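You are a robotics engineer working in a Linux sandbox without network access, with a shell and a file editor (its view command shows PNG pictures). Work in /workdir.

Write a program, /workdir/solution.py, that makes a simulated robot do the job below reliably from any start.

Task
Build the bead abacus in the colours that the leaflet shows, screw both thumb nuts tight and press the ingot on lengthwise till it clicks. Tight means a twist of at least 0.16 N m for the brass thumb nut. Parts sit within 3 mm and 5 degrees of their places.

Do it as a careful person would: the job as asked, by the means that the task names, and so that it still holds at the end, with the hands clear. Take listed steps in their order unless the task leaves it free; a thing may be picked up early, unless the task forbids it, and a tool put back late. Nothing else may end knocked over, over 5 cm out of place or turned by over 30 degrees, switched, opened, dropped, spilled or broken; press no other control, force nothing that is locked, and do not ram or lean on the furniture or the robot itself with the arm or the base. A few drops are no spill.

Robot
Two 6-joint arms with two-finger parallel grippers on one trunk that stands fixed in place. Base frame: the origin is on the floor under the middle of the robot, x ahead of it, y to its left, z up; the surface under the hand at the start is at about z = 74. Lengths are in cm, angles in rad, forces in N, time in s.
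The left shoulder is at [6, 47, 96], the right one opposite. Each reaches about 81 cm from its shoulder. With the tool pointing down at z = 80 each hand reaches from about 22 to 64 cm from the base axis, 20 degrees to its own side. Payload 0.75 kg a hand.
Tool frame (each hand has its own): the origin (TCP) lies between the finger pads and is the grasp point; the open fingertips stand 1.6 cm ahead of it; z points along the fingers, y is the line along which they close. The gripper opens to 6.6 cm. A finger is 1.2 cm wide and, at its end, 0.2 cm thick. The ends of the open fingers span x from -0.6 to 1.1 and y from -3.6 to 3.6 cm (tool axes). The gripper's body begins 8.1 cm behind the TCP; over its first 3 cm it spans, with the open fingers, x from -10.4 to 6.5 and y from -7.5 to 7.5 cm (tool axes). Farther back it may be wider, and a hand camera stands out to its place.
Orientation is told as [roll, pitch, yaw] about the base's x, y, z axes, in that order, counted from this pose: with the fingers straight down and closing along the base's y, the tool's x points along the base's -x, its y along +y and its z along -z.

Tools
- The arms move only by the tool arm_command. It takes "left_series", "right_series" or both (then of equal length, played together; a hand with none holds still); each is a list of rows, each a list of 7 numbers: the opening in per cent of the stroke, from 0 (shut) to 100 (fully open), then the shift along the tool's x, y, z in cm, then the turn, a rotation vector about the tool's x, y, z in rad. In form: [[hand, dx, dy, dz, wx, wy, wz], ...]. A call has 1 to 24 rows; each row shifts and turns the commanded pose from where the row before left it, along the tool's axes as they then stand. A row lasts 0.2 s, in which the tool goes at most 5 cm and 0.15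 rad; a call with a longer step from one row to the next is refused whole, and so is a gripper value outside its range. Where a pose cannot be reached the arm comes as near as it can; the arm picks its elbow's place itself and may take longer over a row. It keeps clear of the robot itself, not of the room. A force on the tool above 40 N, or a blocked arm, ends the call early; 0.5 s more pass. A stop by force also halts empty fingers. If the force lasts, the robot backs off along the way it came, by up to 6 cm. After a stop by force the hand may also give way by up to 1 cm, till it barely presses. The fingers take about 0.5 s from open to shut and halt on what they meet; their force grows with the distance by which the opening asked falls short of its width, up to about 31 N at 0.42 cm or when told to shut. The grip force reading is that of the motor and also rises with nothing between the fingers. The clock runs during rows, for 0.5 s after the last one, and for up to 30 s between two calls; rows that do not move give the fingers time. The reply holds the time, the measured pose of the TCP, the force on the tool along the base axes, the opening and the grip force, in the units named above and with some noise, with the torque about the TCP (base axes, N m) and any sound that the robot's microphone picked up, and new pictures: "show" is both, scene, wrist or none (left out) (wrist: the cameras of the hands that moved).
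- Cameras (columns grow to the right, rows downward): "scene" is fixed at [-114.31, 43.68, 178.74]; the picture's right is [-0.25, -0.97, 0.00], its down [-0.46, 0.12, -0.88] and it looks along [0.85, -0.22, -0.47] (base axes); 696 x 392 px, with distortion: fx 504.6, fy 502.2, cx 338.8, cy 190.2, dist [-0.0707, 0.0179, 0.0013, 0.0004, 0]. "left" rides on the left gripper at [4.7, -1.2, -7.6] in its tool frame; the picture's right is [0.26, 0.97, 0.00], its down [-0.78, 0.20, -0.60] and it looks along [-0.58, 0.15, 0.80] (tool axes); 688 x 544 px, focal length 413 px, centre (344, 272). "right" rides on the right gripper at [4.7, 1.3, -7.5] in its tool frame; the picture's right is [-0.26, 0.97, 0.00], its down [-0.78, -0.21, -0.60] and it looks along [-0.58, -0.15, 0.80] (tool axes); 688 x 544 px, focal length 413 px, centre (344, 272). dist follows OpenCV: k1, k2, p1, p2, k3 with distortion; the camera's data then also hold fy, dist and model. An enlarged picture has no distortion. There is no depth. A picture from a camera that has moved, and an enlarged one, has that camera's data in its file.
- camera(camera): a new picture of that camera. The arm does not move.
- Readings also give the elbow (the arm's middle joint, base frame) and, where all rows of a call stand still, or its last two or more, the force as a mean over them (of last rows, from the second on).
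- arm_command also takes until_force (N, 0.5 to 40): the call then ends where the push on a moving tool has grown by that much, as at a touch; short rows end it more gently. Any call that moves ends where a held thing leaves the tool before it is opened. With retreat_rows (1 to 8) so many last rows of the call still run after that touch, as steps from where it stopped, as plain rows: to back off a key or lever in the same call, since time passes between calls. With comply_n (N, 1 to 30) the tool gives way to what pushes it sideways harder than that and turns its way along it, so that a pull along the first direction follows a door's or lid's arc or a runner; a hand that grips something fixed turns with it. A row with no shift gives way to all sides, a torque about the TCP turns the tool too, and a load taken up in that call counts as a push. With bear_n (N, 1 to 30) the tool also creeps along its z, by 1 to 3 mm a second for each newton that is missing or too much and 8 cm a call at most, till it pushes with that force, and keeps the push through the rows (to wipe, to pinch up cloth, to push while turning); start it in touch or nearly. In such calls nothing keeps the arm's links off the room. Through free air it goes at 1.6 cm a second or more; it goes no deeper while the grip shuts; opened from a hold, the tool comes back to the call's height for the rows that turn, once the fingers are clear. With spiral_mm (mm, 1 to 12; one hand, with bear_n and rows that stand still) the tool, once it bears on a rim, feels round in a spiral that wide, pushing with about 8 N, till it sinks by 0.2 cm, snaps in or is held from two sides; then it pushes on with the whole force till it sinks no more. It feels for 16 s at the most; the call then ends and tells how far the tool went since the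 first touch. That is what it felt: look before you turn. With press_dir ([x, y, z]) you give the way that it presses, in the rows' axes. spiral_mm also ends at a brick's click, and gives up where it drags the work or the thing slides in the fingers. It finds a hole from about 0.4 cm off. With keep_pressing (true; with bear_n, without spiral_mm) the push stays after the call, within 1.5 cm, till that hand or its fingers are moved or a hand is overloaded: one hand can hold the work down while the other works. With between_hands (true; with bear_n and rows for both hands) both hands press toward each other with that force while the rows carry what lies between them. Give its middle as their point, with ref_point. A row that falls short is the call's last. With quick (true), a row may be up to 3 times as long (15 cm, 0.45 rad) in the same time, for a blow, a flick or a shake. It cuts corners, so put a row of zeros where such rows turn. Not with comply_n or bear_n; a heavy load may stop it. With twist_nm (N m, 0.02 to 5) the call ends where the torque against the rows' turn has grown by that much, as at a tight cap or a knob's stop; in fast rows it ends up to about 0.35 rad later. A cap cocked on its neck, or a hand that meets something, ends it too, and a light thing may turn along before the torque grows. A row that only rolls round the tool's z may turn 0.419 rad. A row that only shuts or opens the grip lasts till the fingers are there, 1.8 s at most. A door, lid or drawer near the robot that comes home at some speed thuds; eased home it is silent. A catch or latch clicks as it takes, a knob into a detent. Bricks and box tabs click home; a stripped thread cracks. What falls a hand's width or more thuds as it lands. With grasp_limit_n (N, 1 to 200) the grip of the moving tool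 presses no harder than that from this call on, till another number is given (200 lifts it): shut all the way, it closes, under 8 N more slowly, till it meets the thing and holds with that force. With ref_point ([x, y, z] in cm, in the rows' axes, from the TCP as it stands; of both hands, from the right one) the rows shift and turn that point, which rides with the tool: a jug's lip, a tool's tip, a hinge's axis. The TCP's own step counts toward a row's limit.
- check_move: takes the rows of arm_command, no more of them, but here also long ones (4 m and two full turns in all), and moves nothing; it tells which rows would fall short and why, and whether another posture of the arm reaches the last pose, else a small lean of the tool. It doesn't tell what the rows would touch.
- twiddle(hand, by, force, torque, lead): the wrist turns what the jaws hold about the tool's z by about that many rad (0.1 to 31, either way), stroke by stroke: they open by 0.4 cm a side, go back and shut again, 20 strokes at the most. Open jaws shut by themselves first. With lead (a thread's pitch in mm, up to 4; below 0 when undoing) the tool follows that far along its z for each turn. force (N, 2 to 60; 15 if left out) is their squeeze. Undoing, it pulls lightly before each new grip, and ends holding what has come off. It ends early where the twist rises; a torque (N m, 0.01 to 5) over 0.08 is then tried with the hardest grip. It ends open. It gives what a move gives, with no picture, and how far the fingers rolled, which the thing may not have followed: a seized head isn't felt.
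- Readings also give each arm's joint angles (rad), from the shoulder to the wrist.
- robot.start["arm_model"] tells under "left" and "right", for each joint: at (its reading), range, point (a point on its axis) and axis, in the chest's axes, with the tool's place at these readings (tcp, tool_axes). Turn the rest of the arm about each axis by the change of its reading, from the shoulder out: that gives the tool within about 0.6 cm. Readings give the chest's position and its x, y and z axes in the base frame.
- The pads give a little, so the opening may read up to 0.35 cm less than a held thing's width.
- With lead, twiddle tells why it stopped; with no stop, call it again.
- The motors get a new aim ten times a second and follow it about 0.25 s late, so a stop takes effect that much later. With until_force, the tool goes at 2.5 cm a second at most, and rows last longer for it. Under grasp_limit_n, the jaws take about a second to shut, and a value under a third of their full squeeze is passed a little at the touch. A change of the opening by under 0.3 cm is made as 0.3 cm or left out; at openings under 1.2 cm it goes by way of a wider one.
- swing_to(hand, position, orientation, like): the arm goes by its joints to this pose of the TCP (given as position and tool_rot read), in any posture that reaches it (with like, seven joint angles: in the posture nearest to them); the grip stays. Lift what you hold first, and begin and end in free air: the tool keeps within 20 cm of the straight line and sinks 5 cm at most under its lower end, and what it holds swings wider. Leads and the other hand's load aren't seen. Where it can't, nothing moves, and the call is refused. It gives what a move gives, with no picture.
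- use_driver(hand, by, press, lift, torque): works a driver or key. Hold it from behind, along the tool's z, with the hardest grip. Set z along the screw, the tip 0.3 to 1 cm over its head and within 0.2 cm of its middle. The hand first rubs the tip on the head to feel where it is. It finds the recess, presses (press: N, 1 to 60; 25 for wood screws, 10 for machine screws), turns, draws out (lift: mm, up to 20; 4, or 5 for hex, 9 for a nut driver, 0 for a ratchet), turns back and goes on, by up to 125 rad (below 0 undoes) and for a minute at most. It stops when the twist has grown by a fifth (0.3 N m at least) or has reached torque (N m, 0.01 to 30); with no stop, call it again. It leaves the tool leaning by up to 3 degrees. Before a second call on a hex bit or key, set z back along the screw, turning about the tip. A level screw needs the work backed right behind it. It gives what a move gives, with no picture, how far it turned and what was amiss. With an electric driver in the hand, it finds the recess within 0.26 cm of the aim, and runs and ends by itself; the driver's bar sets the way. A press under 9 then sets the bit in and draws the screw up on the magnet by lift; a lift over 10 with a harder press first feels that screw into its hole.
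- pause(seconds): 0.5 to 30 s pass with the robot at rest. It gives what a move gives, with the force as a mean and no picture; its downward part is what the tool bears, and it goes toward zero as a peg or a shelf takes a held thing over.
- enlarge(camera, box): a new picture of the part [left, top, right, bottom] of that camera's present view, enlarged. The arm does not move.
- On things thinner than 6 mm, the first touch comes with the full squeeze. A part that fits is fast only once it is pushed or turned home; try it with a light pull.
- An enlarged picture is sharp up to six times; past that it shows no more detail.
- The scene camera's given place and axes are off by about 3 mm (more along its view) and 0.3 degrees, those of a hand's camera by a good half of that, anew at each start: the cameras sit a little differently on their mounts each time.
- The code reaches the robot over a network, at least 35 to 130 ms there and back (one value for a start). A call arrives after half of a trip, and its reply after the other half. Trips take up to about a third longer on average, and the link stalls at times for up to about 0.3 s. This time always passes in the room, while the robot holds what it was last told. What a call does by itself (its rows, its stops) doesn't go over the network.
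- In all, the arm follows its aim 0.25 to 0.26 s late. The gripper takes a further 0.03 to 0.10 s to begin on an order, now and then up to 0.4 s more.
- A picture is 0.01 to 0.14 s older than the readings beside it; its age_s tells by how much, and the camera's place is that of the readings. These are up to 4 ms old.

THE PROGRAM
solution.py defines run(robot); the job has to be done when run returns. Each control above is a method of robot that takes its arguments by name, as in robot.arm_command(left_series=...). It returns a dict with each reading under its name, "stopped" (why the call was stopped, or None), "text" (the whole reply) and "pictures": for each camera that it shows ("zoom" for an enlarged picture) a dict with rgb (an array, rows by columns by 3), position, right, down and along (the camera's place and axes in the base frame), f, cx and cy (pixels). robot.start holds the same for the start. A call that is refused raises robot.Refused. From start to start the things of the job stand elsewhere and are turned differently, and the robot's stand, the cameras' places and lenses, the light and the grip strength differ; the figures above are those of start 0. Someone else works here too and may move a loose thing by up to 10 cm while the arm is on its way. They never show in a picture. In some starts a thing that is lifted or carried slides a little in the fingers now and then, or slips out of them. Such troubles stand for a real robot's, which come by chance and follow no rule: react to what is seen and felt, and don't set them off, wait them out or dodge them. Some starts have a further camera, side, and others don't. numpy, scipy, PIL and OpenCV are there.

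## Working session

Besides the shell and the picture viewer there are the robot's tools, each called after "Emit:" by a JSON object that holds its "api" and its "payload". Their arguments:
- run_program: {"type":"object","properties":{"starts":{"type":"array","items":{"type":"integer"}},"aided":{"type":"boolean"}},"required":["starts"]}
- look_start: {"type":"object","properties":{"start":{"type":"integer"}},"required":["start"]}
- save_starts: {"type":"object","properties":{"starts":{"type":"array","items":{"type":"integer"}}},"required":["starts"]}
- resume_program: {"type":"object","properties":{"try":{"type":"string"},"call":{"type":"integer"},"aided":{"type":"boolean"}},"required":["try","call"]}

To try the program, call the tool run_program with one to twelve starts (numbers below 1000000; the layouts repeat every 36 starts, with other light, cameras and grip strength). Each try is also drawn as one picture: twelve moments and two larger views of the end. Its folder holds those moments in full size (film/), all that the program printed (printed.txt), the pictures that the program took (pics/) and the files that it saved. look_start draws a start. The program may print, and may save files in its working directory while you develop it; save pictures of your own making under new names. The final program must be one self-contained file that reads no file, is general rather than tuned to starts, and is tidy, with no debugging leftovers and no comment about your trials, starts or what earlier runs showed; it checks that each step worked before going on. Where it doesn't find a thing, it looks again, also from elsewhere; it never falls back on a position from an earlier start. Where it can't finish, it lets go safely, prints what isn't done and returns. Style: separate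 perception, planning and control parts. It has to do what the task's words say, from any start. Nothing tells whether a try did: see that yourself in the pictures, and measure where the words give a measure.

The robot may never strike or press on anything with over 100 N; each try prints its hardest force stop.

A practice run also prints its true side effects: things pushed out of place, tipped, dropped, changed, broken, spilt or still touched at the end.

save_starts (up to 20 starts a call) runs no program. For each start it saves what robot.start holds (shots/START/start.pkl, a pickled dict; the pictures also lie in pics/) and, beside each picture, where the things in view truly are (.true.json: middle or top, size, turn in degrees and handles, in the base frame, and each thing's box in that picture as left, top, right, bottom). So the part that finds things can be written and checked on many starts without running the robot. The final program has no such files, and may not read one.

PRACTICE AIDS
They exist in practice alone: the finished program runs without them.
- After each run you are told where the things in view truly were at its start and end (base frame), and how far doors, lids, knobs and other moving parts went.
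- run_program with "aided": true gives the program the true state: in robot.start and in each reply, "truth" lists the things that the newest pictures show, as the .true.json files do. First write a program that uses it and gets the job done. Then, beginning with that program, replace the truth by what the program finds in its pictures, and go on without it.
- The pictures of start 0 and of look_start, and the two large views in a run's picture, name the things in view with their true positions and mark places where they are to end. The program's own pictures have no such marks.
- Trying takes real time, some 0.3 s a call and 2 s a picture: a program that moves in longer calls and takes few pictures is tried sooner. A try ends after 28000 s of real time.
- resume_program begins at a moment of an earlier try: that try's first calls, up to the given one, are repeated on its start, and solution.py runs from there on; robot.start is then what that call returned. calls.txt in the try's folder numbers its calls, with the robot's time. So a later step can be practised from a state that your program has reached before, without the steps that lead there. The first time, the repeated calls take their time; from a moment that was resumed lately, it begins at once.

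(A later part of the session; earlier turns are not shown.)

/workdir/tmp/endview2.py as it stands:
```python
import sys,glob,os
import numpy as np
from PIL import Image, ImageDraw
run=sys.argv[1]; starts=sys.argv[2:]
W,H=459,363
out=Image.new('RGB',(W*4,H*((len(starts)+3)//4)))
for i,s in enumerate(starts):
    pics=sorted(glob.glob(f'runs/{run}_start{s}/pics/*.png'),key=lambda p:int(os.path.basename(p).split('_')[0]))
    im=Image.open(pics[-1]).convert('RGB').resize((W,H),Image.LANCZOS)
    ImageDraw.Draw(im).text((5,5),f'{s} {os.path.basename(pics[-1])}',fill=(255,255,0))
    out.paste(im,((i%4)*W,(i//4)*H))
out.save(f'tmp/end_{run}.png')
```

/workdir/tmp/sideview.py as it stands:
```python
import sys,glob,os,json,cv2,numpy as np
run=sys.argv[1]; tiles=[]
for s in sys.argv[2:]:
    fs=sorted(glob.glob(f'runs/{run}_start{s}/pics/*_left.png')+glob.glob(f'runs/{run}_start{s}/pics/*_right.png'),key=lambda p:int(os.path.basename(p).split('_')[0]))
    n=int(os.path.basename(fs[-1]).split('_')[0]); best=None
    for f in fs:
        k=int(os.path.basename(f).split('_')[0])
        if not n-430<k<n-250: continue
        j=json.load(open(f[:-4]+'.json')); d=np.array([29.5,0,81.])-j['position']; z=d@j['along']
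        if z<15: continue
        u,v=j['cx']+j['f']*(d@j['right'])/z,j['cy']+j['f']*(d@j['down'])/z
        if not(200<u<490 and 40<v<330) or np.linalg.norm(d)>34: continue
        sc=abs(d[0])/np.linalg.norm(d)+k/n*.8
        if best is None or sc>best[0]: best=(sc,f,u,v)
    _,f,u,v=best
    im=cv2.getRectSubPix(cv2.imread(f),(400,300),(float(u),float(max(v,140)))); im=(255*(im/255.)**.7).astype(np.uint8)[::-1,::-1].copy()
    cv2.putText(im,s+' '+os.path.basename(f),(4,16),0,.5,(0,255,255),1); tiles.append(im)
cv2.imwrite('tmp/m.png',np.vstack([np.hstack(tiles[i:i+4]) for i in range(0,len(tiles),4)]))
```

```bash
cd /workdir && cp snap/final_v4.py solution.py; d=$(ls -d runs/04[5-9]* | tail -1); echo $d; grep -E "FACE|RIGHT|SETBACK|TASK|CAUGHT|MISS|SEEN|Trace|Error" $d/trace.txt | cut -c1-200
```

```text
runs/046_start959788
  31 1062.3 SEEN 0 of 0 seated 0
FACE 34 None [34.42 18.8  75.1 ] [16.58  6.62 20.66]
FACE 37 None [34.56 18.55 75.1 ] [ 5.8  26.4  18.67]
FACE 40 None [34.88 18.57 75.1 ] [-18.13  15.57  22.78]
FACE 43 None [34.89 18.81 75.1 ] [-22.11  -6.23  23.28]
FACE 46 None [34.65 18.91 75.1 ] [ -1.   -16.54  28.67]
FACE 50 None [34.58 18.82 75.1 ] [ 12.91 -25.2   16.17]
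FACE 53 [ 0.06 -0.02  1.  ] [ 31.62 -29.42  75.1 ] [21.31 -6.71 15.31]
RIGHTING right cost 49.4 lean 38 -> 50 face [ 0.06 -0.02  1.  ] -> [ 0.98 -0.22 -0.01] at [ 38. -26.  74.]
  53 1097.4 TASK right nut [32.2 -29.6] tilt 38 cost 49.4 to [38 -26]
FACE 69 [ 0.96 -0.28 -0.01] [ 38.23 -25.81  75.1 ] [16.17 -6.6  20.03]
RIGHTING right cost 9.7 lean 28 -> 50 face [ 0.96 -0.28 -0.01] -> [ 0.03  0.2  -0.98] at [ 40. -22.  74.]
  69 1128.8 TASK right nut [38.0 -26.0] tilt 28 cost 9.7 to [40 -22]
FACE 86 None [ 40.03 -21.44  75.1 ] [12.11 -4.05 23.46]
FACE 90 None [ 40.07 -21.53  75.1 ] [-1.28 16.02 28.44]
FACE 93 None [ 40.21 -21.61  75.1 ] [-22.06   6.07  23.52]
FACE 96 None [ 40.19 -21.44  75.11] [-21.26 -10.8   23.01]
FACE 99 None [ 40.11 -21.32  75.11] [ -2.58 -22.28  24.57]
FACE 102 None [ 40.   -21.31  75.11] [ 12.52 -24.45  18.79]
 102 1187.9 TASK right nut [40.0 -22.0] tilt 0 cost 1.8 slot [-8.3 16.6]
 109 1199.4 !!!! SETBACK in perform : a part slipped out of the right hand
 142 1253.9 SEEN 0 of 0 seated 0
FACE 145 None [34.44 18.81 75.1 ] [16.43  6.58 20.27]
FACE 148 None [34.55 18.56 75.1 ] [ 5.79 26.45 18.75]
FACE 151 None [34.89 18.53 75.1 ] [-18.12  15.48  22.86]
FACE 154 None [34.92 18.8  75.1 ] [-22.14  -6.3   23.44]
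FACE 157 None [34.65 18.94 75.1 ] [ -1.07 -16.62  28.59]
FACE 161 None [34.57 18.8  75.1 ] [ 12.88 -25.3   16.06]
FACE 164 None [ 39.95 -21.58  75.1 ] [12.28 -3.41 23.61]
FACE 168 None [ 39.95 -21.78  75.09] [ 2.58 13.38 23.48]
FACE 171 None [ 40.12 -21.73  75.1 ] [-15.54  18.03  22.64]
FACE 174 None [ 40.17 -21.59  75.1 ] [-19.84  -8.5   24.96]
FACE 177 None [ 40.08 -21.45  75.1 ] [ -2.37 -21.72  24.56]
FACE 180 None [ 39.97 -21.39  75.1 ] [ 12.59 -23.95  18.78]
 180 1308.7 TASK right nut [40.1 -21.5] tilt 0 cost 1.8 slot [-8.3 16.6]
 200 1339.0   CAUGHT rise 0.76
 283 1481.9 SEEN 1 of 1 seated 1
 284 1485.9 TASK left nut [34.6 18.8] tilt 0 cost 4.0 slot [8.3 16.6]
 304 1513.6   CAUGHT rise 0.67
 389 1657.8 SEEN 1 of 1 seated 1
 391 1660.2 SEEN 2 of 2 seated 2
 391 1660.2 SEEN 0 of 0 seated 0
 392 1664.8 TASK right ingot [45.3 -0.9] tilt 10 cost 0.3 to [42 -4]
 405 1686.5 TASK right ingot [42.0 -4.0] tilt 0 cost 0.0 slot [0.0 16.6]
 429 1719.0 SEEN 1 of 1 seated 1
```

```bash
cd /workdir && python3 dev/build.py && cmp solution.py snap/final_v4.py && echo final && grep -c -E "open\(|pickle|LAST" solution.py; for s in 518347 847113 693420 371958 926471 148926 730685 463209 581734 204867 869052 657391; do ls -d runs/*start$s 2>/dev/null; done
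```

```text
final 2361 lines
final
1
```

Emit:
{"api": "run_program", "payload": {"starts": [518347,847113,693420,371958,926471,148926,730685,463209,581734,204867,869052,657391]}}

```text
start 518347: the program ran to its end; ended at 1650 s after 890 calls; force stops 0; side effects: none; picture: runs/047_start518347/film.png
truly, at the start (base frame, cm): abacus foot middle [43.0, -5.0, 82.7], turned -83.0 degrees; abacus bead middle [26.3, 6.1, 74.8], turned -111.0 degrees; abacus bead middle [45.7, 9.7, 74.8], turned 135.0 degrees; abacus bead middle [56.4, 10.3, 74.8], turned -12.0 degrees; abacus bead middle [47.8, -23.7, 74.8], turned -73.0 degrees; abacus bead middle [27.8, -2.2, 74.8], turned 89.0 degrees; abacus bead middle [35.0, 20.3, 74.8], turned -59.0 degrees; abacus bead middle [34.4, 5.3, 74.8], turned 30.0 degrees; abacus bead middle [40.0, -42.4, 74.8], turned 65.0 degrees; abacus bead middle [58.2, 0.3, 74.8], turned 108.0 degrees; abacus bead middle [37.6, -24.7, 74.8], turned 179.0 degrees; abacus bead middle [34.0, 11.1, 74.8], turned 115.0 degrees; abacus bead middle [46.7, 27.1, 74.8], turned 172.0 degrees; abacus beam middle [41.0, 25.6, 74.6], turned 88.0 degrees; abacus top rail middle [54.5, -30.9, 74.7], turned 80.0 degrees; lucky ingot middle [31.1, -26.6, 75.2], turned 1.0 degrees
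truly, at the end (base frame, cm): abacus foot middle [29.4, -0.3, 82.7], turned -99.0 degrees; abacus bead middle [30.2, 4.0, 77.2], turned -61.0 degrees; abacus bead middle [45.7, 9.7, 74.8], turned 135.0 degrees; abacus bead middle [28.7, -4.7, 77.2], turned -41.0 degrees; abacus bead middle [28.7, -4.7, 78.8], turned -38.0 degrees; abacus bead middle [29.4, -0.3, 78.8], turned -7.0 degrees; abacus bead middle [29.4, -0.4, 80.4], turned -138.0 degrees; abacus bead middle [29.4, -0.3, 77.2], turned -53.0 degrees; abacus bead middle [30.1, 4.1, 78.8], turned -99.0 degrees; abacus bead middle [52.1, -3.7, 74.8], turned -102.0 degrees; abacus bead middle [40.0, -42.4, 74.8], turned 65.0 degrees; abacus bead middle [58.2, 0.3, 74.8], turned 108.0 degrees; abacus bead middle [37.6, -24.7, 74.8], turned 179.0 degrees; abacus bead middle [42.3, 11.5, 74.8], turned 146.0 degrees; abacus bead middle [25.9, -42.1, 74.8], turned -51.0 degrees; abacus bead middle [46.7, 27.1, 74.8], turned 172.0 degrees
Setback: the fingers didn't close on the nut
Setback: a part is missing or out of reach
Setback: a part is missing or out of reach
Setback: a part is missing or out of reach
Setback: a part is missing or out of reach
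Setback: a part is missing or out of reach
Setback: a part is missing or out of reach
Setback: a part is missing or out of reach
Not done: the third row of beads, the fourth row of beads, the beam, the upper row of beads, the top rail, the thumb nuts, the ingot

start 847113: the program ran to its end; ended at 1385 s after 804 calls; force stops 0; side effects: none; picture: runs/047_start847113/film.png
truly, at the start (base frame, cm): abacus foot middle [48.0, -6.2, 82.7], turned -90.0 degrees; abacus bead middle [32.7, 1.6, 74.8], turned -132.0 degrees; abacus bead middle [60.9, 6.5, 74.8], turned 161.0 degrees; abacus bead middle [40.3, 10.0, 74.8], turned 174.0 degrees; abacus bead middle [59.2, -15.9, 74.8], turned -35.0 degrees; abacus bead middle [26.4, 12.3, 74.8], turned -141.0 degrees; abacus bead middle [47.6, -23.0, 74.8], turned 129.0 degrees; abacus bead middle [40.4, -15.2, 74.8], turned -134.0 degrees; abacus bead middle [30.3, 24.5, 74.8], turned 38.0 degrees; abacus bead middle [32.2, 17.7, 74.8], turned -140.0 degrees; abacus bead middle [32.2, -18.2, 74.8], turned -45.0 degrees; abacus bead middle [60.6, -1.8, 74.8], turned -66.0 degrees; abacus bead middle [25.6, -13.0, 74.8], turned 132.0 degrees; abacus bead middle [38.5, -0.8, 74.8], turned -77.0 degrees; abacus bead middle [66.3, -17.2, 74.8], turned -134.0 degrees; abacus bead middle [61.0, 18.3, 74.8], turned 15.0 degrees
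truly, at the end (base frame, cm): abacus foot middle [27.4, 0.3, 82.7], turned -85.0 degrees; abacus bead middle [27.8, -4.1, 82.0], turned -131.0 degrees; abacus bead middle [27.0, 4.7, 80.4], turned 121.0 degrees; abacus bead middle [27.0, 4.7, 77.2], turned 165.0 degrees; abacus bead middle [27.4, 0.3, 78.8], turned 173.0 degrees; abacus bead middle [27.4, 0.3, 80.4], turned -165.0 degrees; abacus bead middle [27.8, -4.0, 80.4], turned -115.0 degrees; abacus bead middle [27.0, 4.7, 78.8], turned 28.0 degrees; abacus bead middle [27.4, 0.3, 77.2], turned -170.0 degrees; abacus bead middle [27.0, 4.7, 82.0], turned 37.0 degrees; abacus bead middle [27.4, 0.3, 82.0], turned 41.0 degrees; abacus bead middle [27.8, -4.1, 77.2], turned 155.0 degrees; abacus bead middle [27.3, 0.3, 86.6], turned -103.0 degrees; abacus bead middle [27.0, 4.7, 86.6], turned -96.0 degrees; abacus bead middle [27.7, -4.0, 86.6], turned -49.0 degrees; abacus beam middle [27.4, 0.3, 85.2], turned -85.0 degrees
Setback: the red part isn't where it was
A nut is tight at 0.210 N m after 6.12 turns.
A nut is tight at 0.210 N m after 6.21 turns.
The ingot has clicked.
The abacus is built.

start 693420: the program ran to its end; ended at 1170 s after 705 calls; force stops 0; side effects: none; picture: runs/047_start693420/film.png
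truly, at the start (base frame, cm): abacus foot middle [41.0, 2.0, 82.7], turned -90.0 degrees; abacus bead middle [38.2, 43.5, 74.8], turned 167.0 degrees; abacus bead middle [49.2, 9.5, 74.8], turned 174.0 degrees; abacus bead middle [45.8, -24.3, 74.8], turned 156.0 degrees; abacus bead middle [49.8, -3.3, 74.8], turned 49.0 degrees; abacus bead middle [56.2, -12.0, 74.8], turned 11.0 degrees; abacus bead middle [30.3, 25.9, 74.8], turned 117.0 degrees; abacus bead middle [38.2, 26.4, 74.8], turned -148.0 degrees; abacus bead middle [32.3, 36.4, 74.8], turned 173.0 degrees; abacus bead middle [29.4, 7.1, 74.8], turned 106.0 degrees; abacus bead middle [50.2, 2.5, 74.8], turned -30.0 degrees; abacus bead middle [23.1, -17.2, 74.8], turned 63.0 degrees; abacus bead middle [57.0, 12.5, 74.8], turned 69.0 degrees; abacus bead middle [34.7, -14.7, 74.8], turned -113.0 degrees; abacus bead middle [24.3, 23.5, 74.8], turned 110.0 degrees; abacus beam middle [54.6, 30.3, 74.6], turned 60.0 degrees
truly, at the end (base frame, cm): abacus foot middle [29.5, 0.6, 82.7], turned -104.0 degrees; abacus bead middle [28.4, -3.6, 82.0], turned 61.0 degrees; abacus bead middle [30.6, 4.9, 80.4], turned -150.0 degrees; abacus bead middle [29.6, 0.6, 78.8], turned 165.0 degrees; abacus bead middle [30.6, 4.9, 78.8], turned 174.0 degrees; abacus bead middle [30.6, 4.9, 77.2], turned 69.0 degrees; abacus bead middle [28.5, -3.7, 78.8], turned 40.0 degrees; abacus bead middle [28.4, -3.6, 80.4], turned -175.0 degrees; abacus bead middle [29.5, 0.6, 80.4], turned 133.0 degrees; abacus bead middle [29.5, 0.6, 82.0], turned 159.0 degrees; abacus bead middle [30.6, 4.9, 82.0], turned 102.0 degrees; abacus bead middle [29.6, 0.7, 77.2], turned -22.0 degrees; abacus bead middle [28.5, -3.6,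 77.2], turned -45.0 degrees; abacus bead middle [28.4, -3.6, 86.6], turned 32.0 degrees; abacus bead middle [29.5, 0.7, 86.6], turned -37.0 degrees; abacus bead middle [30.6, 4.9, 86.6], turned 24.0 degrees
A nut is tight at 0.210 N m after 6.17 turns.
A nut is tight at 0.210 N m after 6.22 turns.
The ingot has clicked.
The abacus is built.

start 371958: the program ran to its end; ended at 1254 s after 735 calls; force stops 0; side effects: none; picture: runs/047_start371958/film.png
truly, at the start (base frame, cm): abacus foot middle [45.8, -7.8, 82.7], turned -90.0 degrees; abacus bead middle [53.7, 16.5, 74.8], turned 20.0 degrees; abacus bead middle [66.4, 17.7, 74.8], turned 89.0 degrees; abacus bead middle [38.2, -10.3, 74.8], turned -66.0 degrees; abacus bead middle [32.7, -25.3, 74.8], turned -163.0 degrees; abacus bead middle [25.6, 17.1, 74.8], turned 34.0 degrees; abacus bead middle [37.5, 5.3, 74.8], turned -125.0 degrees; abacus bead middle [34.8, -4.9, 74.8], turned 177.0 degrees; abacus bead middle [52.9, 7.8, 74.8], turned 27.0 degrees; abacus bead middle [26.9, -11.8, 74.8], turned -127.0 degrees; abacus bead middle [28.1, -34.9, 74.8], turned 165.0 degrees; abacus bead middle [40.2, -39.0, 74.8], turned 139.0 degrees; abacus bead middle [31.1, 6.2, 74.8], turned -19.0 degrees; abacus bead middle [32.1, -47.6, 74.8], turned -127.0 degrees; abacus bead middle [60.8, -4.6, 74.8], turned -49.0 degrees; abacus beam middle [44.7, 15.1, 74.6], turned 95.0 degrees
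truly, at the end (base frame, cm): abacus foot middle [27.5, -0.3, 82.7], turned -93.0 degrees; abacus bead middle [27.7, 4.1, 77.2], turned -13.0 degrees; abacus bead middle [27.5, -0.4, 82.0], turned 49.0 degrees; abacus bead middle [27.5, -0.4, 78.8], turned -40.0 degrees; abacus bead middle [27.7, 4.1, 78.8], turned 134.0 degrees; abacus bead middle [27.2, -4.7, 77.2], turned 82.0 degrees; abacus bead middle [27.2, -4.7, 78.8], turned -113.0 degrees; abacus bead middle [27.2, -4.7, 80.4], turned -158.0 degrees; abacus bead middle [27.5, -0.4, 80.4], turned -110.0 degrees; abacus bead middle [27.5, -0.3, 77.2], turned 5.0 degrees; abacus bead middle [27.7, 4.0, 82.0], turned -115.0 degrees; abacus bead middle [27.7, 4.1, 80.4], turned -47.0 degrees; abacus bead middle [27.2, -4.7, 82.0], turned -180.0 degrees; abacus bead middle [27.7, 4.0, 86.6], turned -10.0 degrees; abacus bead middle [27.2, -4.7, 86.6], turned -73.0 degrees; abacus bead middle [27.5, -0.4, 86.6], turned -39.0 degrees
A nut is tight at 0.210 N m after 6.30 turns.
A nut is tight at 0.210 N m after 6.12 turns.
The ingot has clicked.
The abacus is built.

start 926471: the program ran to its end; ended at 1285 s after 794 calls; force stops 0; side effects: none; picture: runs/047_start926471/film.png
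truly, at the start (base frame, cm): abacus foot middle [43.9, 24.2, 82.7], turned -83.0 degrees; abacus bead middle [56.1, 18.3, 74.8], turned -75.0 degrees; abacus bead middle [38.6, -2.5, 74.8], turned -174.0 degrees; abacus bead middle [53.8, 31.7, 74.8], turned -53.0 degrees; abacus bead middle [44.8, -6.2, 74.8], turned 179.0 degrees; abacus bead middle [34.1, 31.5, 74.8], turned -158.0 degrees; abacus bead middle [32.9, 3.6, 74.8], turned -9.0 degrees; abacus bead middle [31.4, -13.0, 74.8], turned 89.0 degrees; abacus bead middle [39.0, -21.7, 74.8], turned 104.0 degrees; abacus bead middle [30.0, 19.2, 74.8], turned 13.0 degrees; abacus beam middle [50.6, 41.9, 74.6], turned -25.0 degrees; abacus top rail middle [57.1, -19.6, 74.7], turned -19.0 degrees; lucky ingot middle [39.6, 5.6, 75.2], turned 40.0 degrees; leaflet middle [72.8, 15.5, 87.3], turned -87.0 degrees
truly, at the end (base frame, cm): abacus foot middle [28.6, 0.1, 82.7], turned -83.0 degrees; abacus bead middle [29.1, -4.2, 82.0], turned -136.0 degrees; abacus bead middle [28.0, 4.5, 77.2], turned -64.0 degrees; abacus bead middle [28.0, 4.5, 78.8], turned -109.0 degrees; abacus bead middle [29.1, -4.2, 78.8], turned 178.0 degrees; abacus bead middle [29.1, -4.2, 80.4], turned -16.0 degrees; abacus bead middle [28.5, 0.2, 80.4], turned 180.0 degrees; abacus bead middle [28.0, 4.5, 80.4], turned -53.0 degrees; abacus bead middle [28.6, 0.2, 78.8], turned -18.0 degrees; abacus bead middle [28.6, 0.2, 82.0], turned -6.0 degrees; abacus bead middle [28.0, 4.5, 82.0], turned -157.0 degrees; abacus bead middle [29.1, -4.2, 86.6], turned -164.0 degrees; abacus bead middle [28.1, 4.5, 86.6], turned 91.0 degrees; abacus bead middle [28.6, 0.2, 86.6], turned 0.0 degrees; abacus beam middle [28.6, 0.2,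 85.2], turned -83.0 degrees; abacus top rail middle [28.5, 0.1, 89.9], turned 97.0 degrees
Setback: the green part isn't where it was
A nut is tight at 0.210 N m after 6.16 turns.
A nut is tight at 0.210 N m after 6.16 turns.
The ingot has clicked.
The abacus is built.

start 148926: the program ran to its end; ended at 1272 s after 753 calls; force stops 0; side effects: none; picture: runs/047_start148926/film.png
truly, at the start (base frame, cm): abacus foot middle [39.1, 16.2, 82.7], turned -88.0 degrees; abacus bead middle [22.9, 2.1, 74.8], turned 134.0 degrees; abacus bead middle [43.1, 33.3, 74.8], turned 163.0 degrees; abacus bead middle [29.3, 35.9, 74.8], turned 15.0 degrees; abacus bead middle [38.0, -17.8, 74.8], turned 102.0 degrees; abacus bead middle [50.7, 9.3, 74.8], turned 97.0 degrees; abacus bead middle [44.8, 1.5, 74.8], turned 169.0 degrees; abacus bead middle [50.3, 18.5, 74.8], turned 60.0 degrees; abacus bead middle [34.4, 53.6, 74.8], turned -45.0 degrees; abacus bead middle [37.3, 1.4, 74.8], turned 6.0 degrees; abacus bead middle [26.2, -18.5, 74.8], turned -3.0 degrees; abacus bead middle [30.8, -6.2, 74.8], turned 142.0 degrees; abacus bead middle [56.7, 8.8, 74.8], turned -108.0 degrees; abacus bead middle [38.1, -5.5, 74.8], turned -113.0 degrees; abacus bead middle [55.5, 26.0, 74.8], turned 177.0 degrees; abacus beam middle [54.8, 47.3, 74.6], turned 138.0 degrees
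truly, at the end (base frame, cm): abacus foot middle [26.9, 0.0, 82.7], turned -91.0 degrees; abacus bead middle [26.9, -4.4, 82.0], turned 60.0 degrees; abacus bead middle [26.9, 4.4, 80.4], turned -180.0 degrees; abacus bead middle [26.8, -4.4, 77.2], turned -136.0 degrees; abacus bead middle [26.9, 0.0, 80.4], turned 86.0 degrees; abacus bead middle [26.9, 4.4, 77.2], turned 83.0 degrees; abacus bead middle [26.9, 4.4, 78.8], turned 159.0 degrees; abacus bead middle [26.8, 0.0, 77.2], turned 30.0 degrees; abacus bead middle [26.8, -4.4, 78.8], turned 135.0 degrees; abacus bead middle [26.9, -4.5, 80.4], turned 20.0 degrees; abacus bead middle [26.9, 4.3, 82.0], turned -64.0 degrees; abacus bead middle [26.9, 0.0, 82.0], turned 40.0 degrees; abacus bead middle [26.9, 0.0, 78.8], turned 142.0 degrees; abacus bead middle [26.9, -4.4, 86.6], turned -137.0 degrees; abacus bead middle [26.9, 0.0, 86.6], turned -84.0 degrees; abacus bead middle [27.0, 4.3, 86.6], turned 145.0 degrees
A nut is tight at 0.210 N m after 6.17 turns.
A nut is tight at 0.210 N m after 6.20 turns.
The ingot has clicked.
The abacus is built.

start 730685: the program ran to its end; ended at 1522 s after 876 calls; force stops 0; side effects: none; picture: runs/047_start730685/film.png
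truly, at the start (base frame, cm): abacus foot middle [39.3, -12.4, 82.7], turned 101.0 degrees; abacus bead middle [33.4, 24.0, 74.8], turned 18.0 degrees; abacus bead middle [39.9, 4.9, 74.8], turned 45.0 degrees; abacus bead middle [36.1, -37.9, 74.8], turned 57.0 degrees; abacus bead middle [27.0, -6.0, 74.8], turned -13.0 degrees; abacus bead middle [41.6, -42.2, 74.8], turned 176.0 degrees; abacus bead middle [50.4, 13.1, 74.8], turned -53.0 degrees; abacus bead middle [27.7, 17.0, 74.8], turned 122.0 degrees; abacus bead middle [21.3, 24.0, 74.8], turned -174.0 degrees; abacus bead middle [30.4, -0.6, 74.8], turned 11.0 degrees; abacus bead middle [39.7, 33.1, 74.8], turned 172.0 degrees; abacus bead middle [46.7, -34.8, 74.8], turned 80.0 degrees; abacus bead middle [27.5, 8.2, 74.8], turned -35.0 degrees; abacus beam middle [52.5, 28.6, 74.6], turned 152.0 degrees; abacus top rail middle [52.2, -17.9, 74.7], turned -94.0 degrees; brass thumb nut middle [42.9, 11.5, 75.1], turned -115.0 degrees
truly, at the end (base frame, cm): abacus foot middle [38.5, -23.9, 82.7], turned 60.0 degrees; abacus bead middle [40.8, -20.1, 86.6], turned 127.0 degrees; abacus bead middle [36.3, -27.7, 86.6], turned 142.0 degrees; abacus bead middle [38.5, -23.9, 86.6], turned -36.0 degrees; abacus beam middle [38.5, -23.9, 85.2], turned 60.0 degrees; abacus top rail middle [38.5, -23.9, 89.9], turned -120.0 degrees; brass thumb nut middle [42.9, 11.5, 75.1], turned -115.0 degrees; brass thumb nut middle [26.7, -43.0, 75.1], turned -136.0 degrees; lucky ingot middle [48.9, 3.5, 75.2], turned 30.0 degrees
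Setback: a part slipped out of the right hand
Setback: the fingers didn't close on the white
Setback: a part is missing or out of reach
Setback: a part is missing or out of reach
Setback: a part is missing or out of reach
Setback: a part is missing or out of reach
Setback: a part is missing or out of reach
Setback: a part is missing or out of reach
Setback: a part is missing or out of reach
Not done: the thumb nuts, the ingot

start 463209: the program ran to its end; ended at 1368 s after 808 calls; force stops 0; side effects: none; picture: runs/047_start463209/film.png
truly, at the start (base frame, cm): abacus foot middle [48.0, -6.3, 82.7], turned -90.0 degrees; abacus bead middle [32.7, 1.6, 74.8], turned -133.0 degrees; abacus bead middle [60.9, 6.4, 74.8], turned 161.0 degrees; abacus bead middle [40.3, 10.0, 74.8], turned 174.0 degrees; abacus bead middle [59.2, -15.9, 74.8], turned -35.0 degrees; abacus bead middle [26.4, 12.3, 74.8], turned -141.0 degrees; abacus bead middle [47.6, -23.0, 74.8], turned 129.0 degrees; abacus bead middle [40.4, -15.2, 74.8], turned -134.0 degrees; abacus bead middle [30.3, 24.5, 74.8], turned 38.0 degrees; abacus bead middle [32.2, 17.7, 74.8], turned -140.0 degrees; abacus bead middle [32.2, -18.2, 74.8], turned -45.0 degrees; abacus bead middle [60.6, -1.8, 74.8], turned -66.0 degrees; abacus bead middle [25.6, -13.0, 74.8], turned 132.0 degrees; abacus bead middle [38.5, -0.8, 74.8], turned -77.0 degrees; abacus bead middle [66.3, -17.2, 74.8], turned -134.0 degrees; abacus bead middle [61.0, 18.2, 74.8], turned 15.0 degrees
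truly, at the end (base frame, cm): abacus foot middle [26.9, 0.4, 82.7], turned -88.0 degrees; abacus bead middle [27.0, -4.0, 77.2], turned -127.0 degrees; abacus bead middle [26.8, 4.8, 80.4], turned 134.0 degrees; abacus bead middle [26.8, 4.8, 77.2], turned 159.0 degrees; abacus bead middle [27.0, -4.0, 78.8], turned -9.0 degrees; abacus bead middle [26.9, 0.4, 78.8], turned -169.0 degrees; abacus bead middle [26.9, 0.4, 80.4], turned 161.0 degrees; abacus bead middle [27.0, -4.0, 80.4], turned -97.0 degrees; abacus bead middle [26.8, 4.8, 78.8], turned 24.0 degrees; abacus bead middle [27.0, 0.4, 77.2], turned -123.0 degrees; abacus bead middle [26.8, 4.9, 82.0], turned 53.0 degrees; abacus bead middle [26.9, 0.4, 82.0], turned 40.0 degrees; abacus bead middle [27.0, -4.0, 82.0], turned 173.0 degrees; abacus bead middle [26.9, 0.5, 86.6], turned -44.0 degrees; abacus bead middle [27.0, -4.0, 86.6], turned -96.0 degrees; abacus bead middle [26.7, 4.8, 86.6], turned -13.0 degrees
A nut is tight at 0.210 N m after 6.10 turns.
A nut is tight at 0.210 N m after 6.24 turns.
The ingot has clicked.
The abacus is built.

start 581734: the program ran to its end; ended at 1341 s after 825 calls; force stops 0; side effects: none; picture: runs/047_start581734/film.png
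truly, at the start (base frame, cm): abacus foot middle [41.0, 2.0, 82.7], turned -90.0 degrees; abacus bead middle [28.8, 24.8, 74.8], turned 0.0 degrees; abacus bead middle [30.9, 2.5, 74.8], turned 171.0 degrees; abacus bead middle [38.5, -16.7, 74.8], turned 74.0 degrees; abacus bead middle [59.2, 25.2, 74.8], turned 104.0 degrees; abacus bead middle [56.3, -3.4, 74.8], turned 112.0 degrees; abacus bead middle [50.9, -26.2, 74.8], turned -25.0 degrees; abacus bead middle [46.6, -15.6, 74.8], turned -107.0 degrees; abacus bead middle [42.7, 24.3, 74.8], turned -177.0 degrees; abacus bead middle [35.1, -28.6, 74.8], turned -126.0 degrees; abacus bead middle [53.4, 8.9, 74.8], turned -113.0 degrees; abacus beam middle [36.2, 15.7, 74.6], turned -177.0 degrees; abacus top rail middle [40.3, -40.1, 74.7], turned -13.0 degrees; brass thumb nut middle [33.8, -10.8, 75.1], turned -81.0 degrees; brass thumb nut middle [48.3, -2.1, 75.1], turned -90.0 degrees; lucky ingot middle [42.1, 41.3, 75.2], turned 10.0 degrees
truly, at the end (base frame, cm): abacus foot middle [28.9, 0.2, 82.7], turned -95.0 degrees; abacus bead middle [28.6, -4.2, 82.0], turned -114.0 degrees; abacus bead middle [28.9, 0.1, 82.0], turned 93.0 degrees; abacus bead middle [29.2, 4.6, 82.0], turned 19.0 degrees; abacus bead middle [28.5, -4.2, 78.8], turned 116.0 degrees; abacus bead middle [28.9, 0.2, 78.8], turned 26.0 degrees; abacus bead middle [29.2, 4.6, 78.8], turned 92.0 degrees; abacus bead middle [28.5, -4.2, 80.4], turned 65.0 degrees; abacus bead middle [28.9, 0.2, 80.4], turned 152.0 degrees; abacus bead middle [29.2, 4.6, 80.4], turned -115.0 degrees; abacus bead middle [29.3, 4.6, 77.2], turned 110.0 degrees; abacus bead middle [28.6, -4.2, 77.2], turned -82.0 degrees; abacus bead middle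 [28.9, 0.2, 86.6], turned -167.0 degrees; abacus bead middle [28.6, -4.2, 86.6], turned -102.0 degrees; abacus bead middle [29.2, 4.6, 86.6], turned -133.0 degrees; abacus beam middle [28.9, 0.2, 85.2], turned 85.0 degrees
Setback: the green part isn't where it was
A nut is tight at 0.210 N m after 6.18 turns.
A nut is tight at 0.210 N m after 6.13 turns.
The ingot has clicked.
The abacus is built.

start 204867: the program ran to its end; ended at 1205 s after 754 calls; force stops 0; side effects: none; picture: runs/047_start204867/film.png
truly, at the start (base frame, cm): abacus foot middle [52.2, -6.8, 82.7], turned -90.0 degrees; abacus bead middle [41.4, 27.4, 74.8], turned -74.0 degrees; abacus bead middle [47.9, 13.1, 74.8], turned -126.0 degrees; abacus bead middle [67.2, 11.6, 74.8], turned 56.0 degrees; abacus bead middle [38.7, -26.1, 74.8], turned -163.0 degrees; abacus bead middle [39.0, 6.5, 74.8], turned 88.0 degrees; abacus bead middle [40.0, -19.8, 74.8], turned -11.0 degrees; abacus bead middle [53.7, -23.3, 74.8], turned -79.0 degrees; abacus bead middle [45.1, 2.8, 74.8], turned 87.0 degrees; abacus bead middle [61.7, -1.8, 74.8], turned 75.0 degrees; abacus bead middle [42.9, -34.9, 74.8], turned -61.0 degrees; abacus bead middle [62.3, -25.5, 74.8], turned -16.0 degrees; abacus bead middle [44.5, -40.9, 74.8], turned 149.0 degrees; abacus bead middle [62.9, -12.1, 74.8], turned -22.0 degrees; abacus bead middle [30.1, 29.6, 74.8], turned 43.0 degrees; abacus beam middle [57.4, 18.1, 74.6], turned -110.0 degrees
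truly, at the end (base frame, cm): abacus foot middle [32.2, -0.6, 82.7], turned -92.0 degrees; abacus bead middle [32.2, -0.6, 78.8], turned -62.0 degrees; abacus bead middle [32.4, 3.8, 80.4], turned -137.0 degrees; abacus bead middle [31.9, -5.0, 82.0], turned -66.0 degrees; abacus bead middle [32.2, -0.6, 80.4], turned -74.0 degrees; abacus bead middle [32.3, 3.8, 82.0], turned -2.0 degrees; abacus bead middle [32.4, 3.8, 78.8], turned 43.0 degrees; abacus bead middle [32.2, -0.6, 77.2], turned -53.0 degrees; abacus bead middle [31.9, -5.0, 78.8], turned 99.0 degrees; abacus bead middle [32.2, -0.6, 82.0], turned 174.0 degrees; abacus bead middle [32.3, 3.9, 77.2], turned 41.0 degrees; abacus bead middle [31.9, -5.0, 80.4], turned 25.0 degrees; abacus bead middle [32.0, -5.1, 77.2], turned -169.0 degrees; abacus bead middle [32.1, -0.6, 86.6], turned -73.0 degrees; abacus bead middle [32.0, -5.0, 86.6], turned 18.0 degrees; abacus bead middle [32.3, 3.8, 86.6], turned 5.0 degrees
A nut is tight at 0.210 N m after 6.18 turns.
A nut is tight at 0.210 N m after 6.12 turns.
The ingot has clicked.
The abacus is built.

start 869052: the program ran to its end; ended at 1432 s after 904 calls; force stops 0; side effects: none; picture: runs/047_start869052/film.png
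truly, at the start (base frame, cm): abacus foot middle [52.0, -4.7, 82.7], turned 2.0 degrees; abacus bead middle [55.9, 5.8, 74.8], turned 165.0 degrees; abacus bead middle [33.0, -8.2, 74.8], turned 125.0 degrees; abacus bead middle [60.8, 13.2, 74.8], turned 93.0 degrees; abacus bead middle [26.2, -9.1, 74.8], turned -95.0 degrees; abacus bead middle [38.1, 30.4, 74.8], turned 106.0 degrees; abacus bead middle [35.6, -2.4, 74.8], turned -8.0 degrees; abacus bead middle [62.8, 20.7, 74.8], turned -138.0 degrees; abacus bead middle [29.4, 9.4, 74.8], turned 25.0 degrees; abacus bead middle [30.1, 1.0, 74.8], turned 87.0 degrees; abacus bead middle [39.0, 5.8, 74.8], turned 121.0 degrees; abacus bead middle [34.2, -21.3, 74.8], turned -108.0 degrees; abacus bead middle [66.5, -22.3, 74.8], turned 15.0 degrees; abacus bead middle [25.1, 2.4, 74.8], turned 15.0 degrees; abacus bead middle [39.8, -13.3, 74.8], turned 11.0 degrees; abacus bead middle [33.6, 24.7, 74.8], turned 137.0 degrees
truly, at the end (base frame, cm): abacus foot middle [27.0, 0.5, 82.7], turned 87.0 degrees; abacus bead middle [27.0, 0.5, 78.8], turned 135.0 degrees; abacus bead middle [26.8, -3.9, 80.4], turned 79.0 degrees; abacus bead middle [26.8, -3.9, 77.2], turned 45.0 degrees; abacus bead middle [27.0, 0.5, 80.4], turned -175.0 degrees; abacus bead middle [27.1, 4.9, 82.0], turned 82.0 degrees; abacus bead middle [26.8, -3.9, 78.8], turned 34.0 degrees; abacus bead middle [27.0, 0.5, 77.2], turned -174.0 degrees; abacus bead middle [27.2, 4.9, 78.8], turned 51.0 degrees; abacus bead middle [27.2, 4.9, 80.4], turned 82.0 degrees; abacus bead middle [27.2, 4.9, 77.2], turned 96.0 degrees; abacus bead middle [27.0, 0.5, 82.0], turned -100.0 degrees; abacus bead middle [26.8, -3.9, 82.0], turned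 57.0 degrees; abacus bead middle [27.2, 4.9, 86.6], turned -174.0 degrees; abacus bead middle [26.8, -3.9, 86.6], turned 54.0 degrees; abacus bead middle [26.9, 0.5, 86.6], turned 135.0 degrees
Setback: the white part isn't where it was
A nut is tight at 0.210 N m after 6.15 turns.
Setback: the left hand doesn't get to where it should
A nut is tight at 0.195 N m after 6.38 turns.
The ingot has clicked.
The abacus is built.

start 657391: the program ran to its end; ended at 1978 s after 1111 calls; force stops 0; side effects: none; picture: runs/047_start657391/film.png
truly, at the start (base frame, cm): abacus foot middle [48.3, -13.4, 82.7], turned -86.0 degrees; abacus bead middle [46.9, 15.4, 74.8], turned -144.0 degrees; abacus bead middle [39.3, -4.8, 74.8], turned 106.0 degrees; abacus bead middle [59.7, 3.5, 74.8], turned -1.0 degrees; abacus bead middle [46.8, -35.8, 74.8], turned -76.0 degrees; abacus bead middle [49.3, 31.1, 74.8], turned 108.0 degrees; abacus bead middle [39.9, -26.7, 74.8], turned 31.0 degrees; abacus bead middle [46.8, 4.1, 74.8], turned 35.0 degrees; abacus bead middle [33.1, -2.6, 74.8], turned -114.0 degrees; abacus bead middle [33.3, 30.1, 74.8], turned 105.0 degrees; abacus bead middle [46.6, -41.9, 74.8], turned -52.0 degrees; abacus bead middle [66.9, -39.9, 74.8], turned -46.0 degrees; abacus bead middle [32.8, -30.2, 74.8], turned 91.0 degrees; abacus bead middle [34.3, 4.3, 74.8], turned 44.0 degrees; abacus bead middle [65.6, -20.7, 74.8], turned 46.0 degrees; abacus bead middle [34.1, 20.3, 74.8], turned 20.0 degrees
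truly, at the end (base frame, cm): abacus foot middle [32.5, 0.1, 82.7], turned -91.0 degrees; abacus bead middle [32.6, 4.5, 77.2], turned -139.0 degrees; abacus bead middle [32.6, 4.5, 80.4], turned 15.0 degrees; abacus bead middle [32.6, 4.4, 82.0], turned -106.0 degrees; abacus bead middle [32.4, -4.4, 78.8], turned 14.0 degrees; abacus bead middle [32.4, -4.3, 77.2], turned 62.0 degrees; abacus bead middle [32.4, 0.1, 80.4], turned -9.0 degrees; abacus bead middle [32.5, 0.0, 82.0], turned 18.0 degrees; abacus bead middle [32.6, 4.5, 78.8], turned -4.0 degrees; abacus bead middle [32.4, 0.1, 77.2], turned 81.0 degrees; abacus bead middle [32.4, 0.1, 78.8], turned -9.0 degrees; abacus bead middle [32.4, -4.4, 80.4], turned 14.0 degrees; abacus bead middle [32.4, -4.4, 82.0], turned 85.0 degrees; abacus bead middle [32.5, 0.1, 86.6], turned 117.0 degrees; abacus bead middle [32.4, -4.4, 86.6], turned 79.0 degrees; abacus bead middle [32.6, 4.5, 86.6], turned 3.0 degrees
Setback: the white part isn't where it was
Setback: a part is missing or out of reach
Setback: a part is missing or out of reach
Setback: a part is missing or out of reach
A nut is tight at 0.210 N m after 6.19 turns.
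A nut is tight at 0.210 N m after 6.10 turns.
The ingot has clicked.
The abacus is built.
```

```bash
cd /workdir; S="518347 847113 693420 371958 926471 148926 730685 463209 581734 204867 869052 657391"; python3 tmp/endview2.py 047 $S; python3 tmp/sideview.py 047 $S; grep -n -E "open\(|pickle|LAST" solution.py
```

```text
345:    def open(self):Traceback (most recent call last):
  File "/workdir/tmp/sideview.py", line 15, in <module>
    _,f,u,v=best
    ^^^^^^^
TypeError: cannot unpack non-iterable NoneType object
```

View /workdir/tmp/end_047.png

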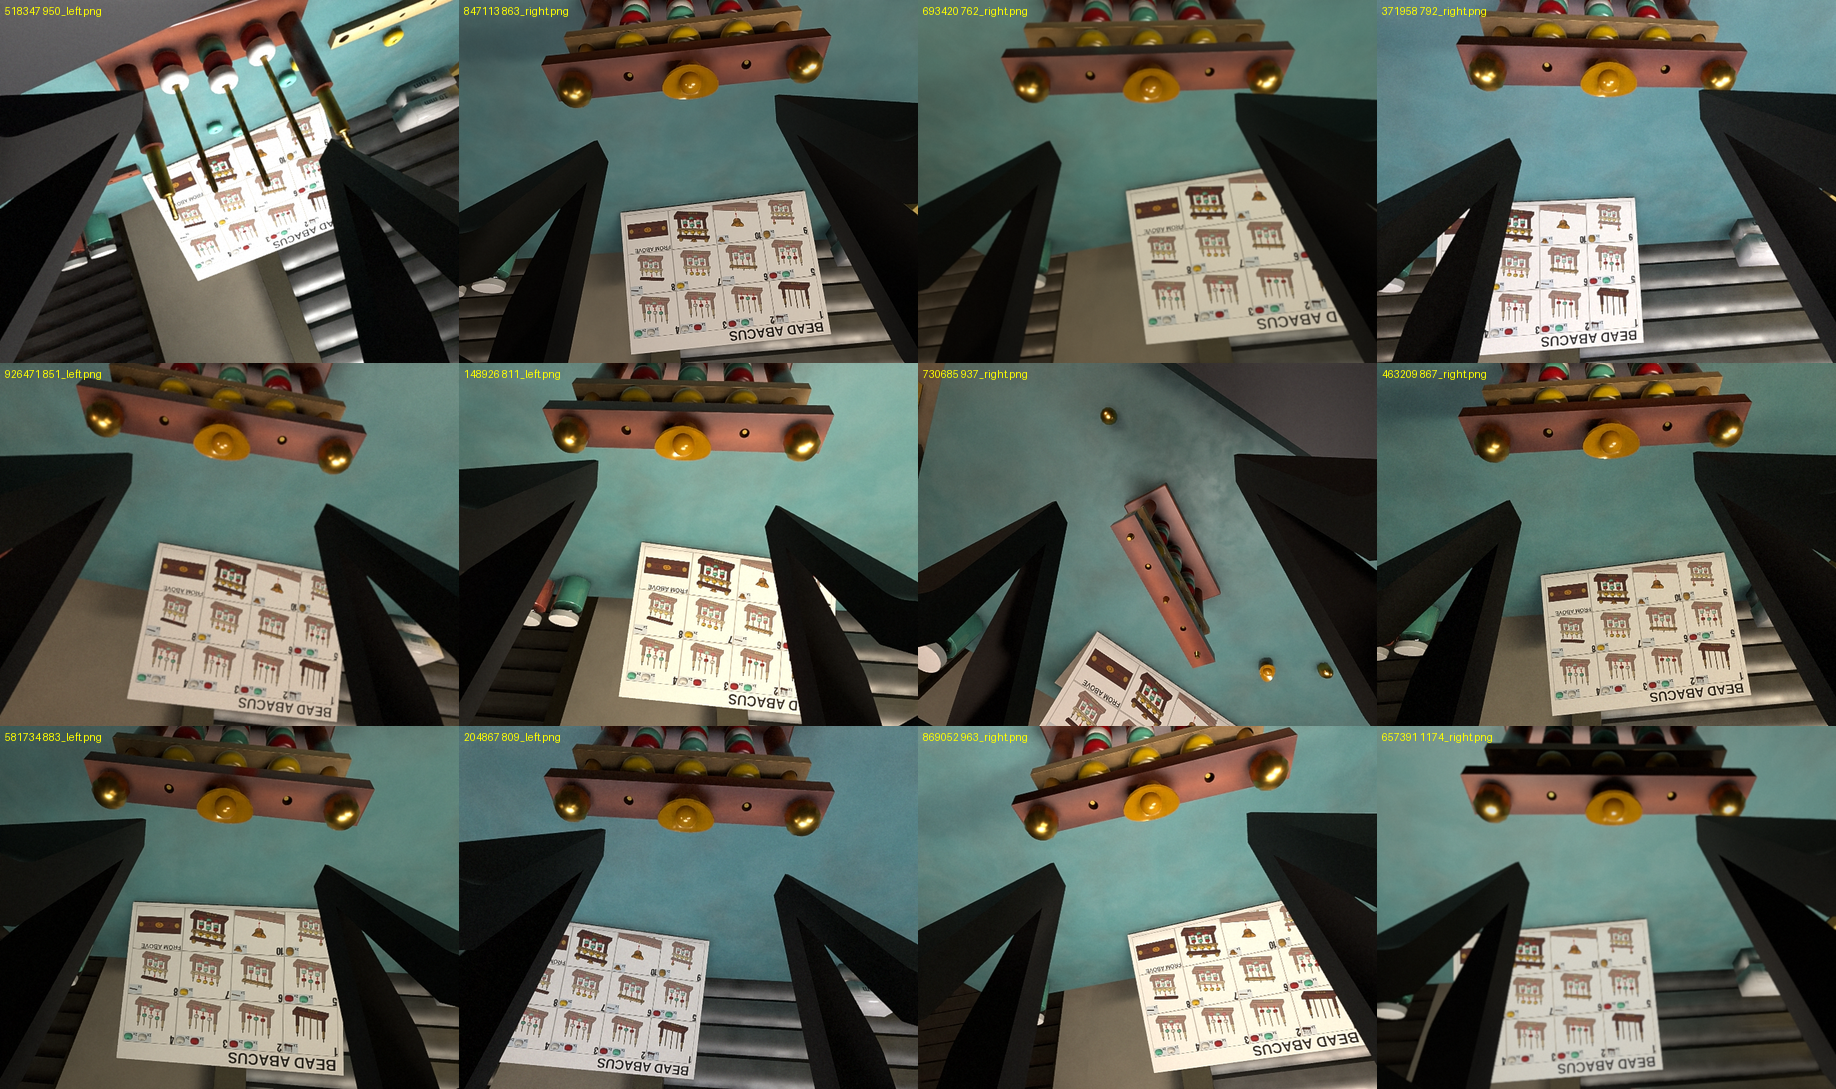

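View /workdir/runs/047_start518347/film.png

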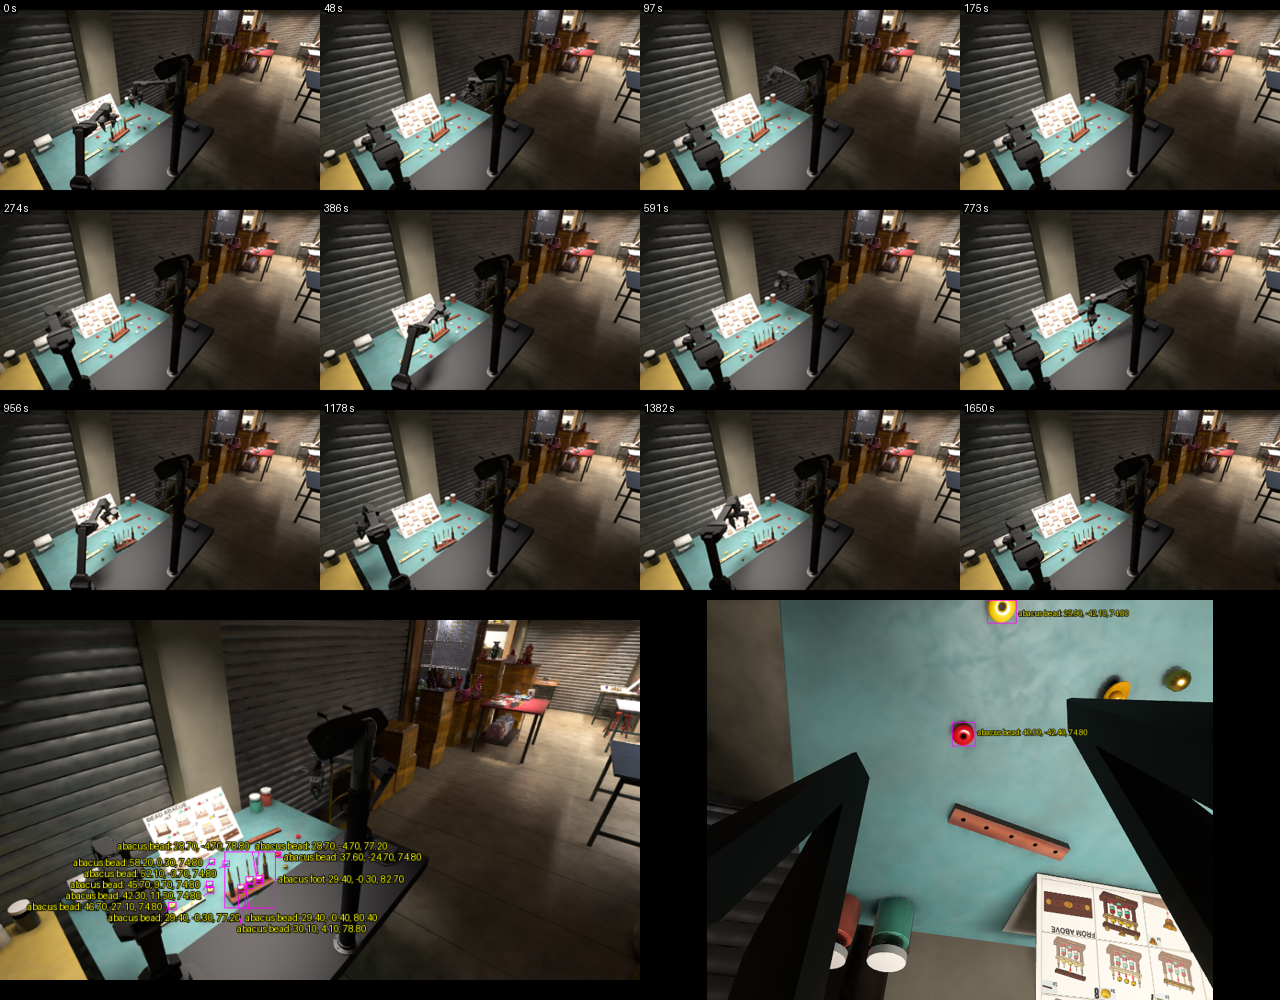

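View /workdir/runs/047_start730685/film.png

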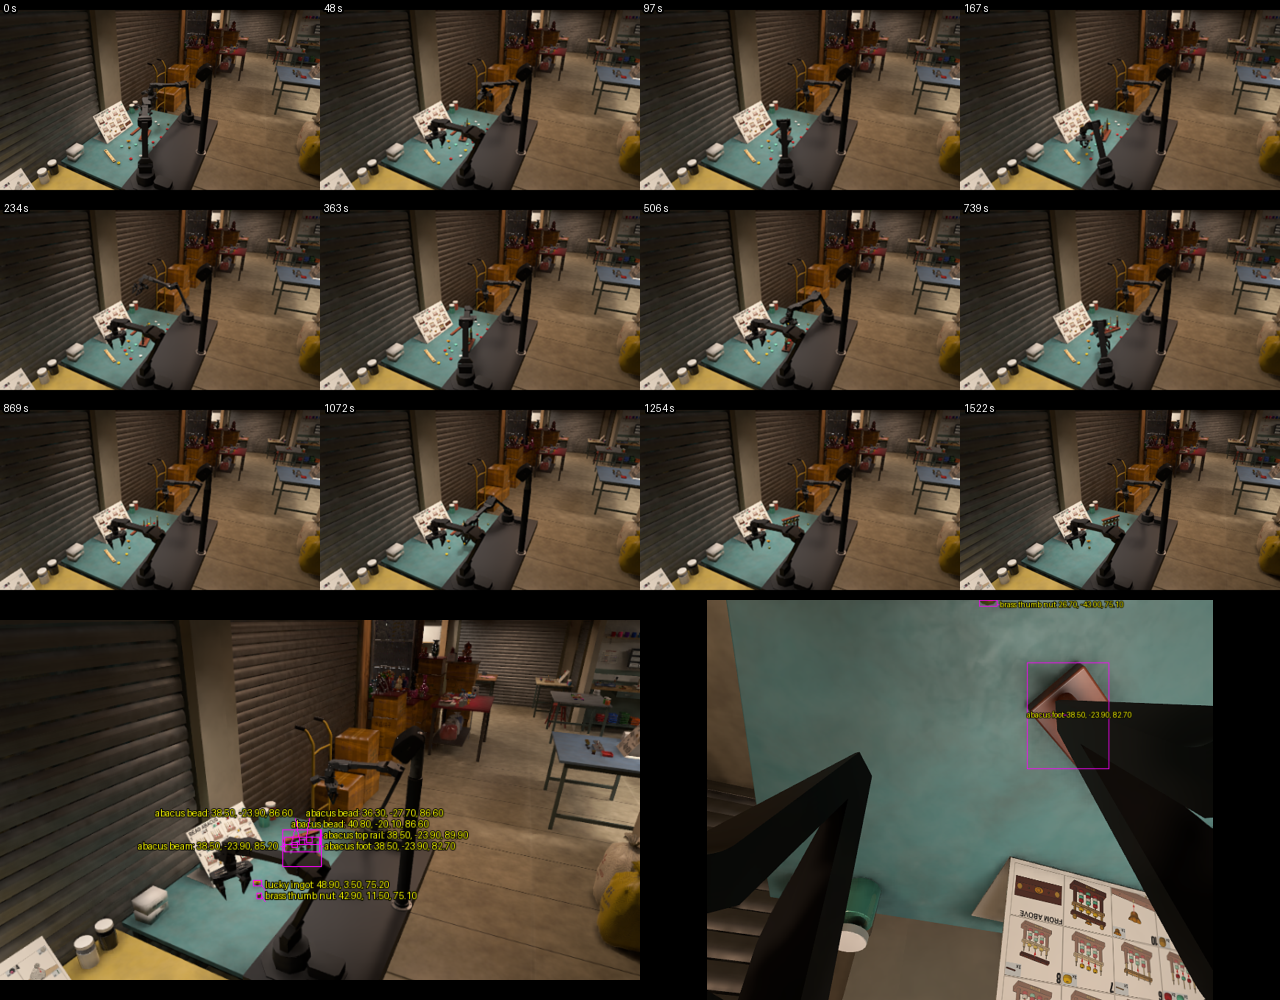

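Emit:
{"api": "save_starts", "payload": {"starts": [518347,730685,657391]}}

```text
shots/518347: start.pkl, pics/000_scene.true.json, pics/000_right.true.json, pics/000_left.true.json, pics/000_side.true.json
shots/730685: start.pkl, pics/000_scene.true.json, pics/000_right.true.json, pics/000_left.true.json, pics/000_side.true.json
shots/657391: start.pkl, pics/000_scene.true.json, pics/000_right.true.json, pics/000_left.true.json, pics/000_side.true.json
```

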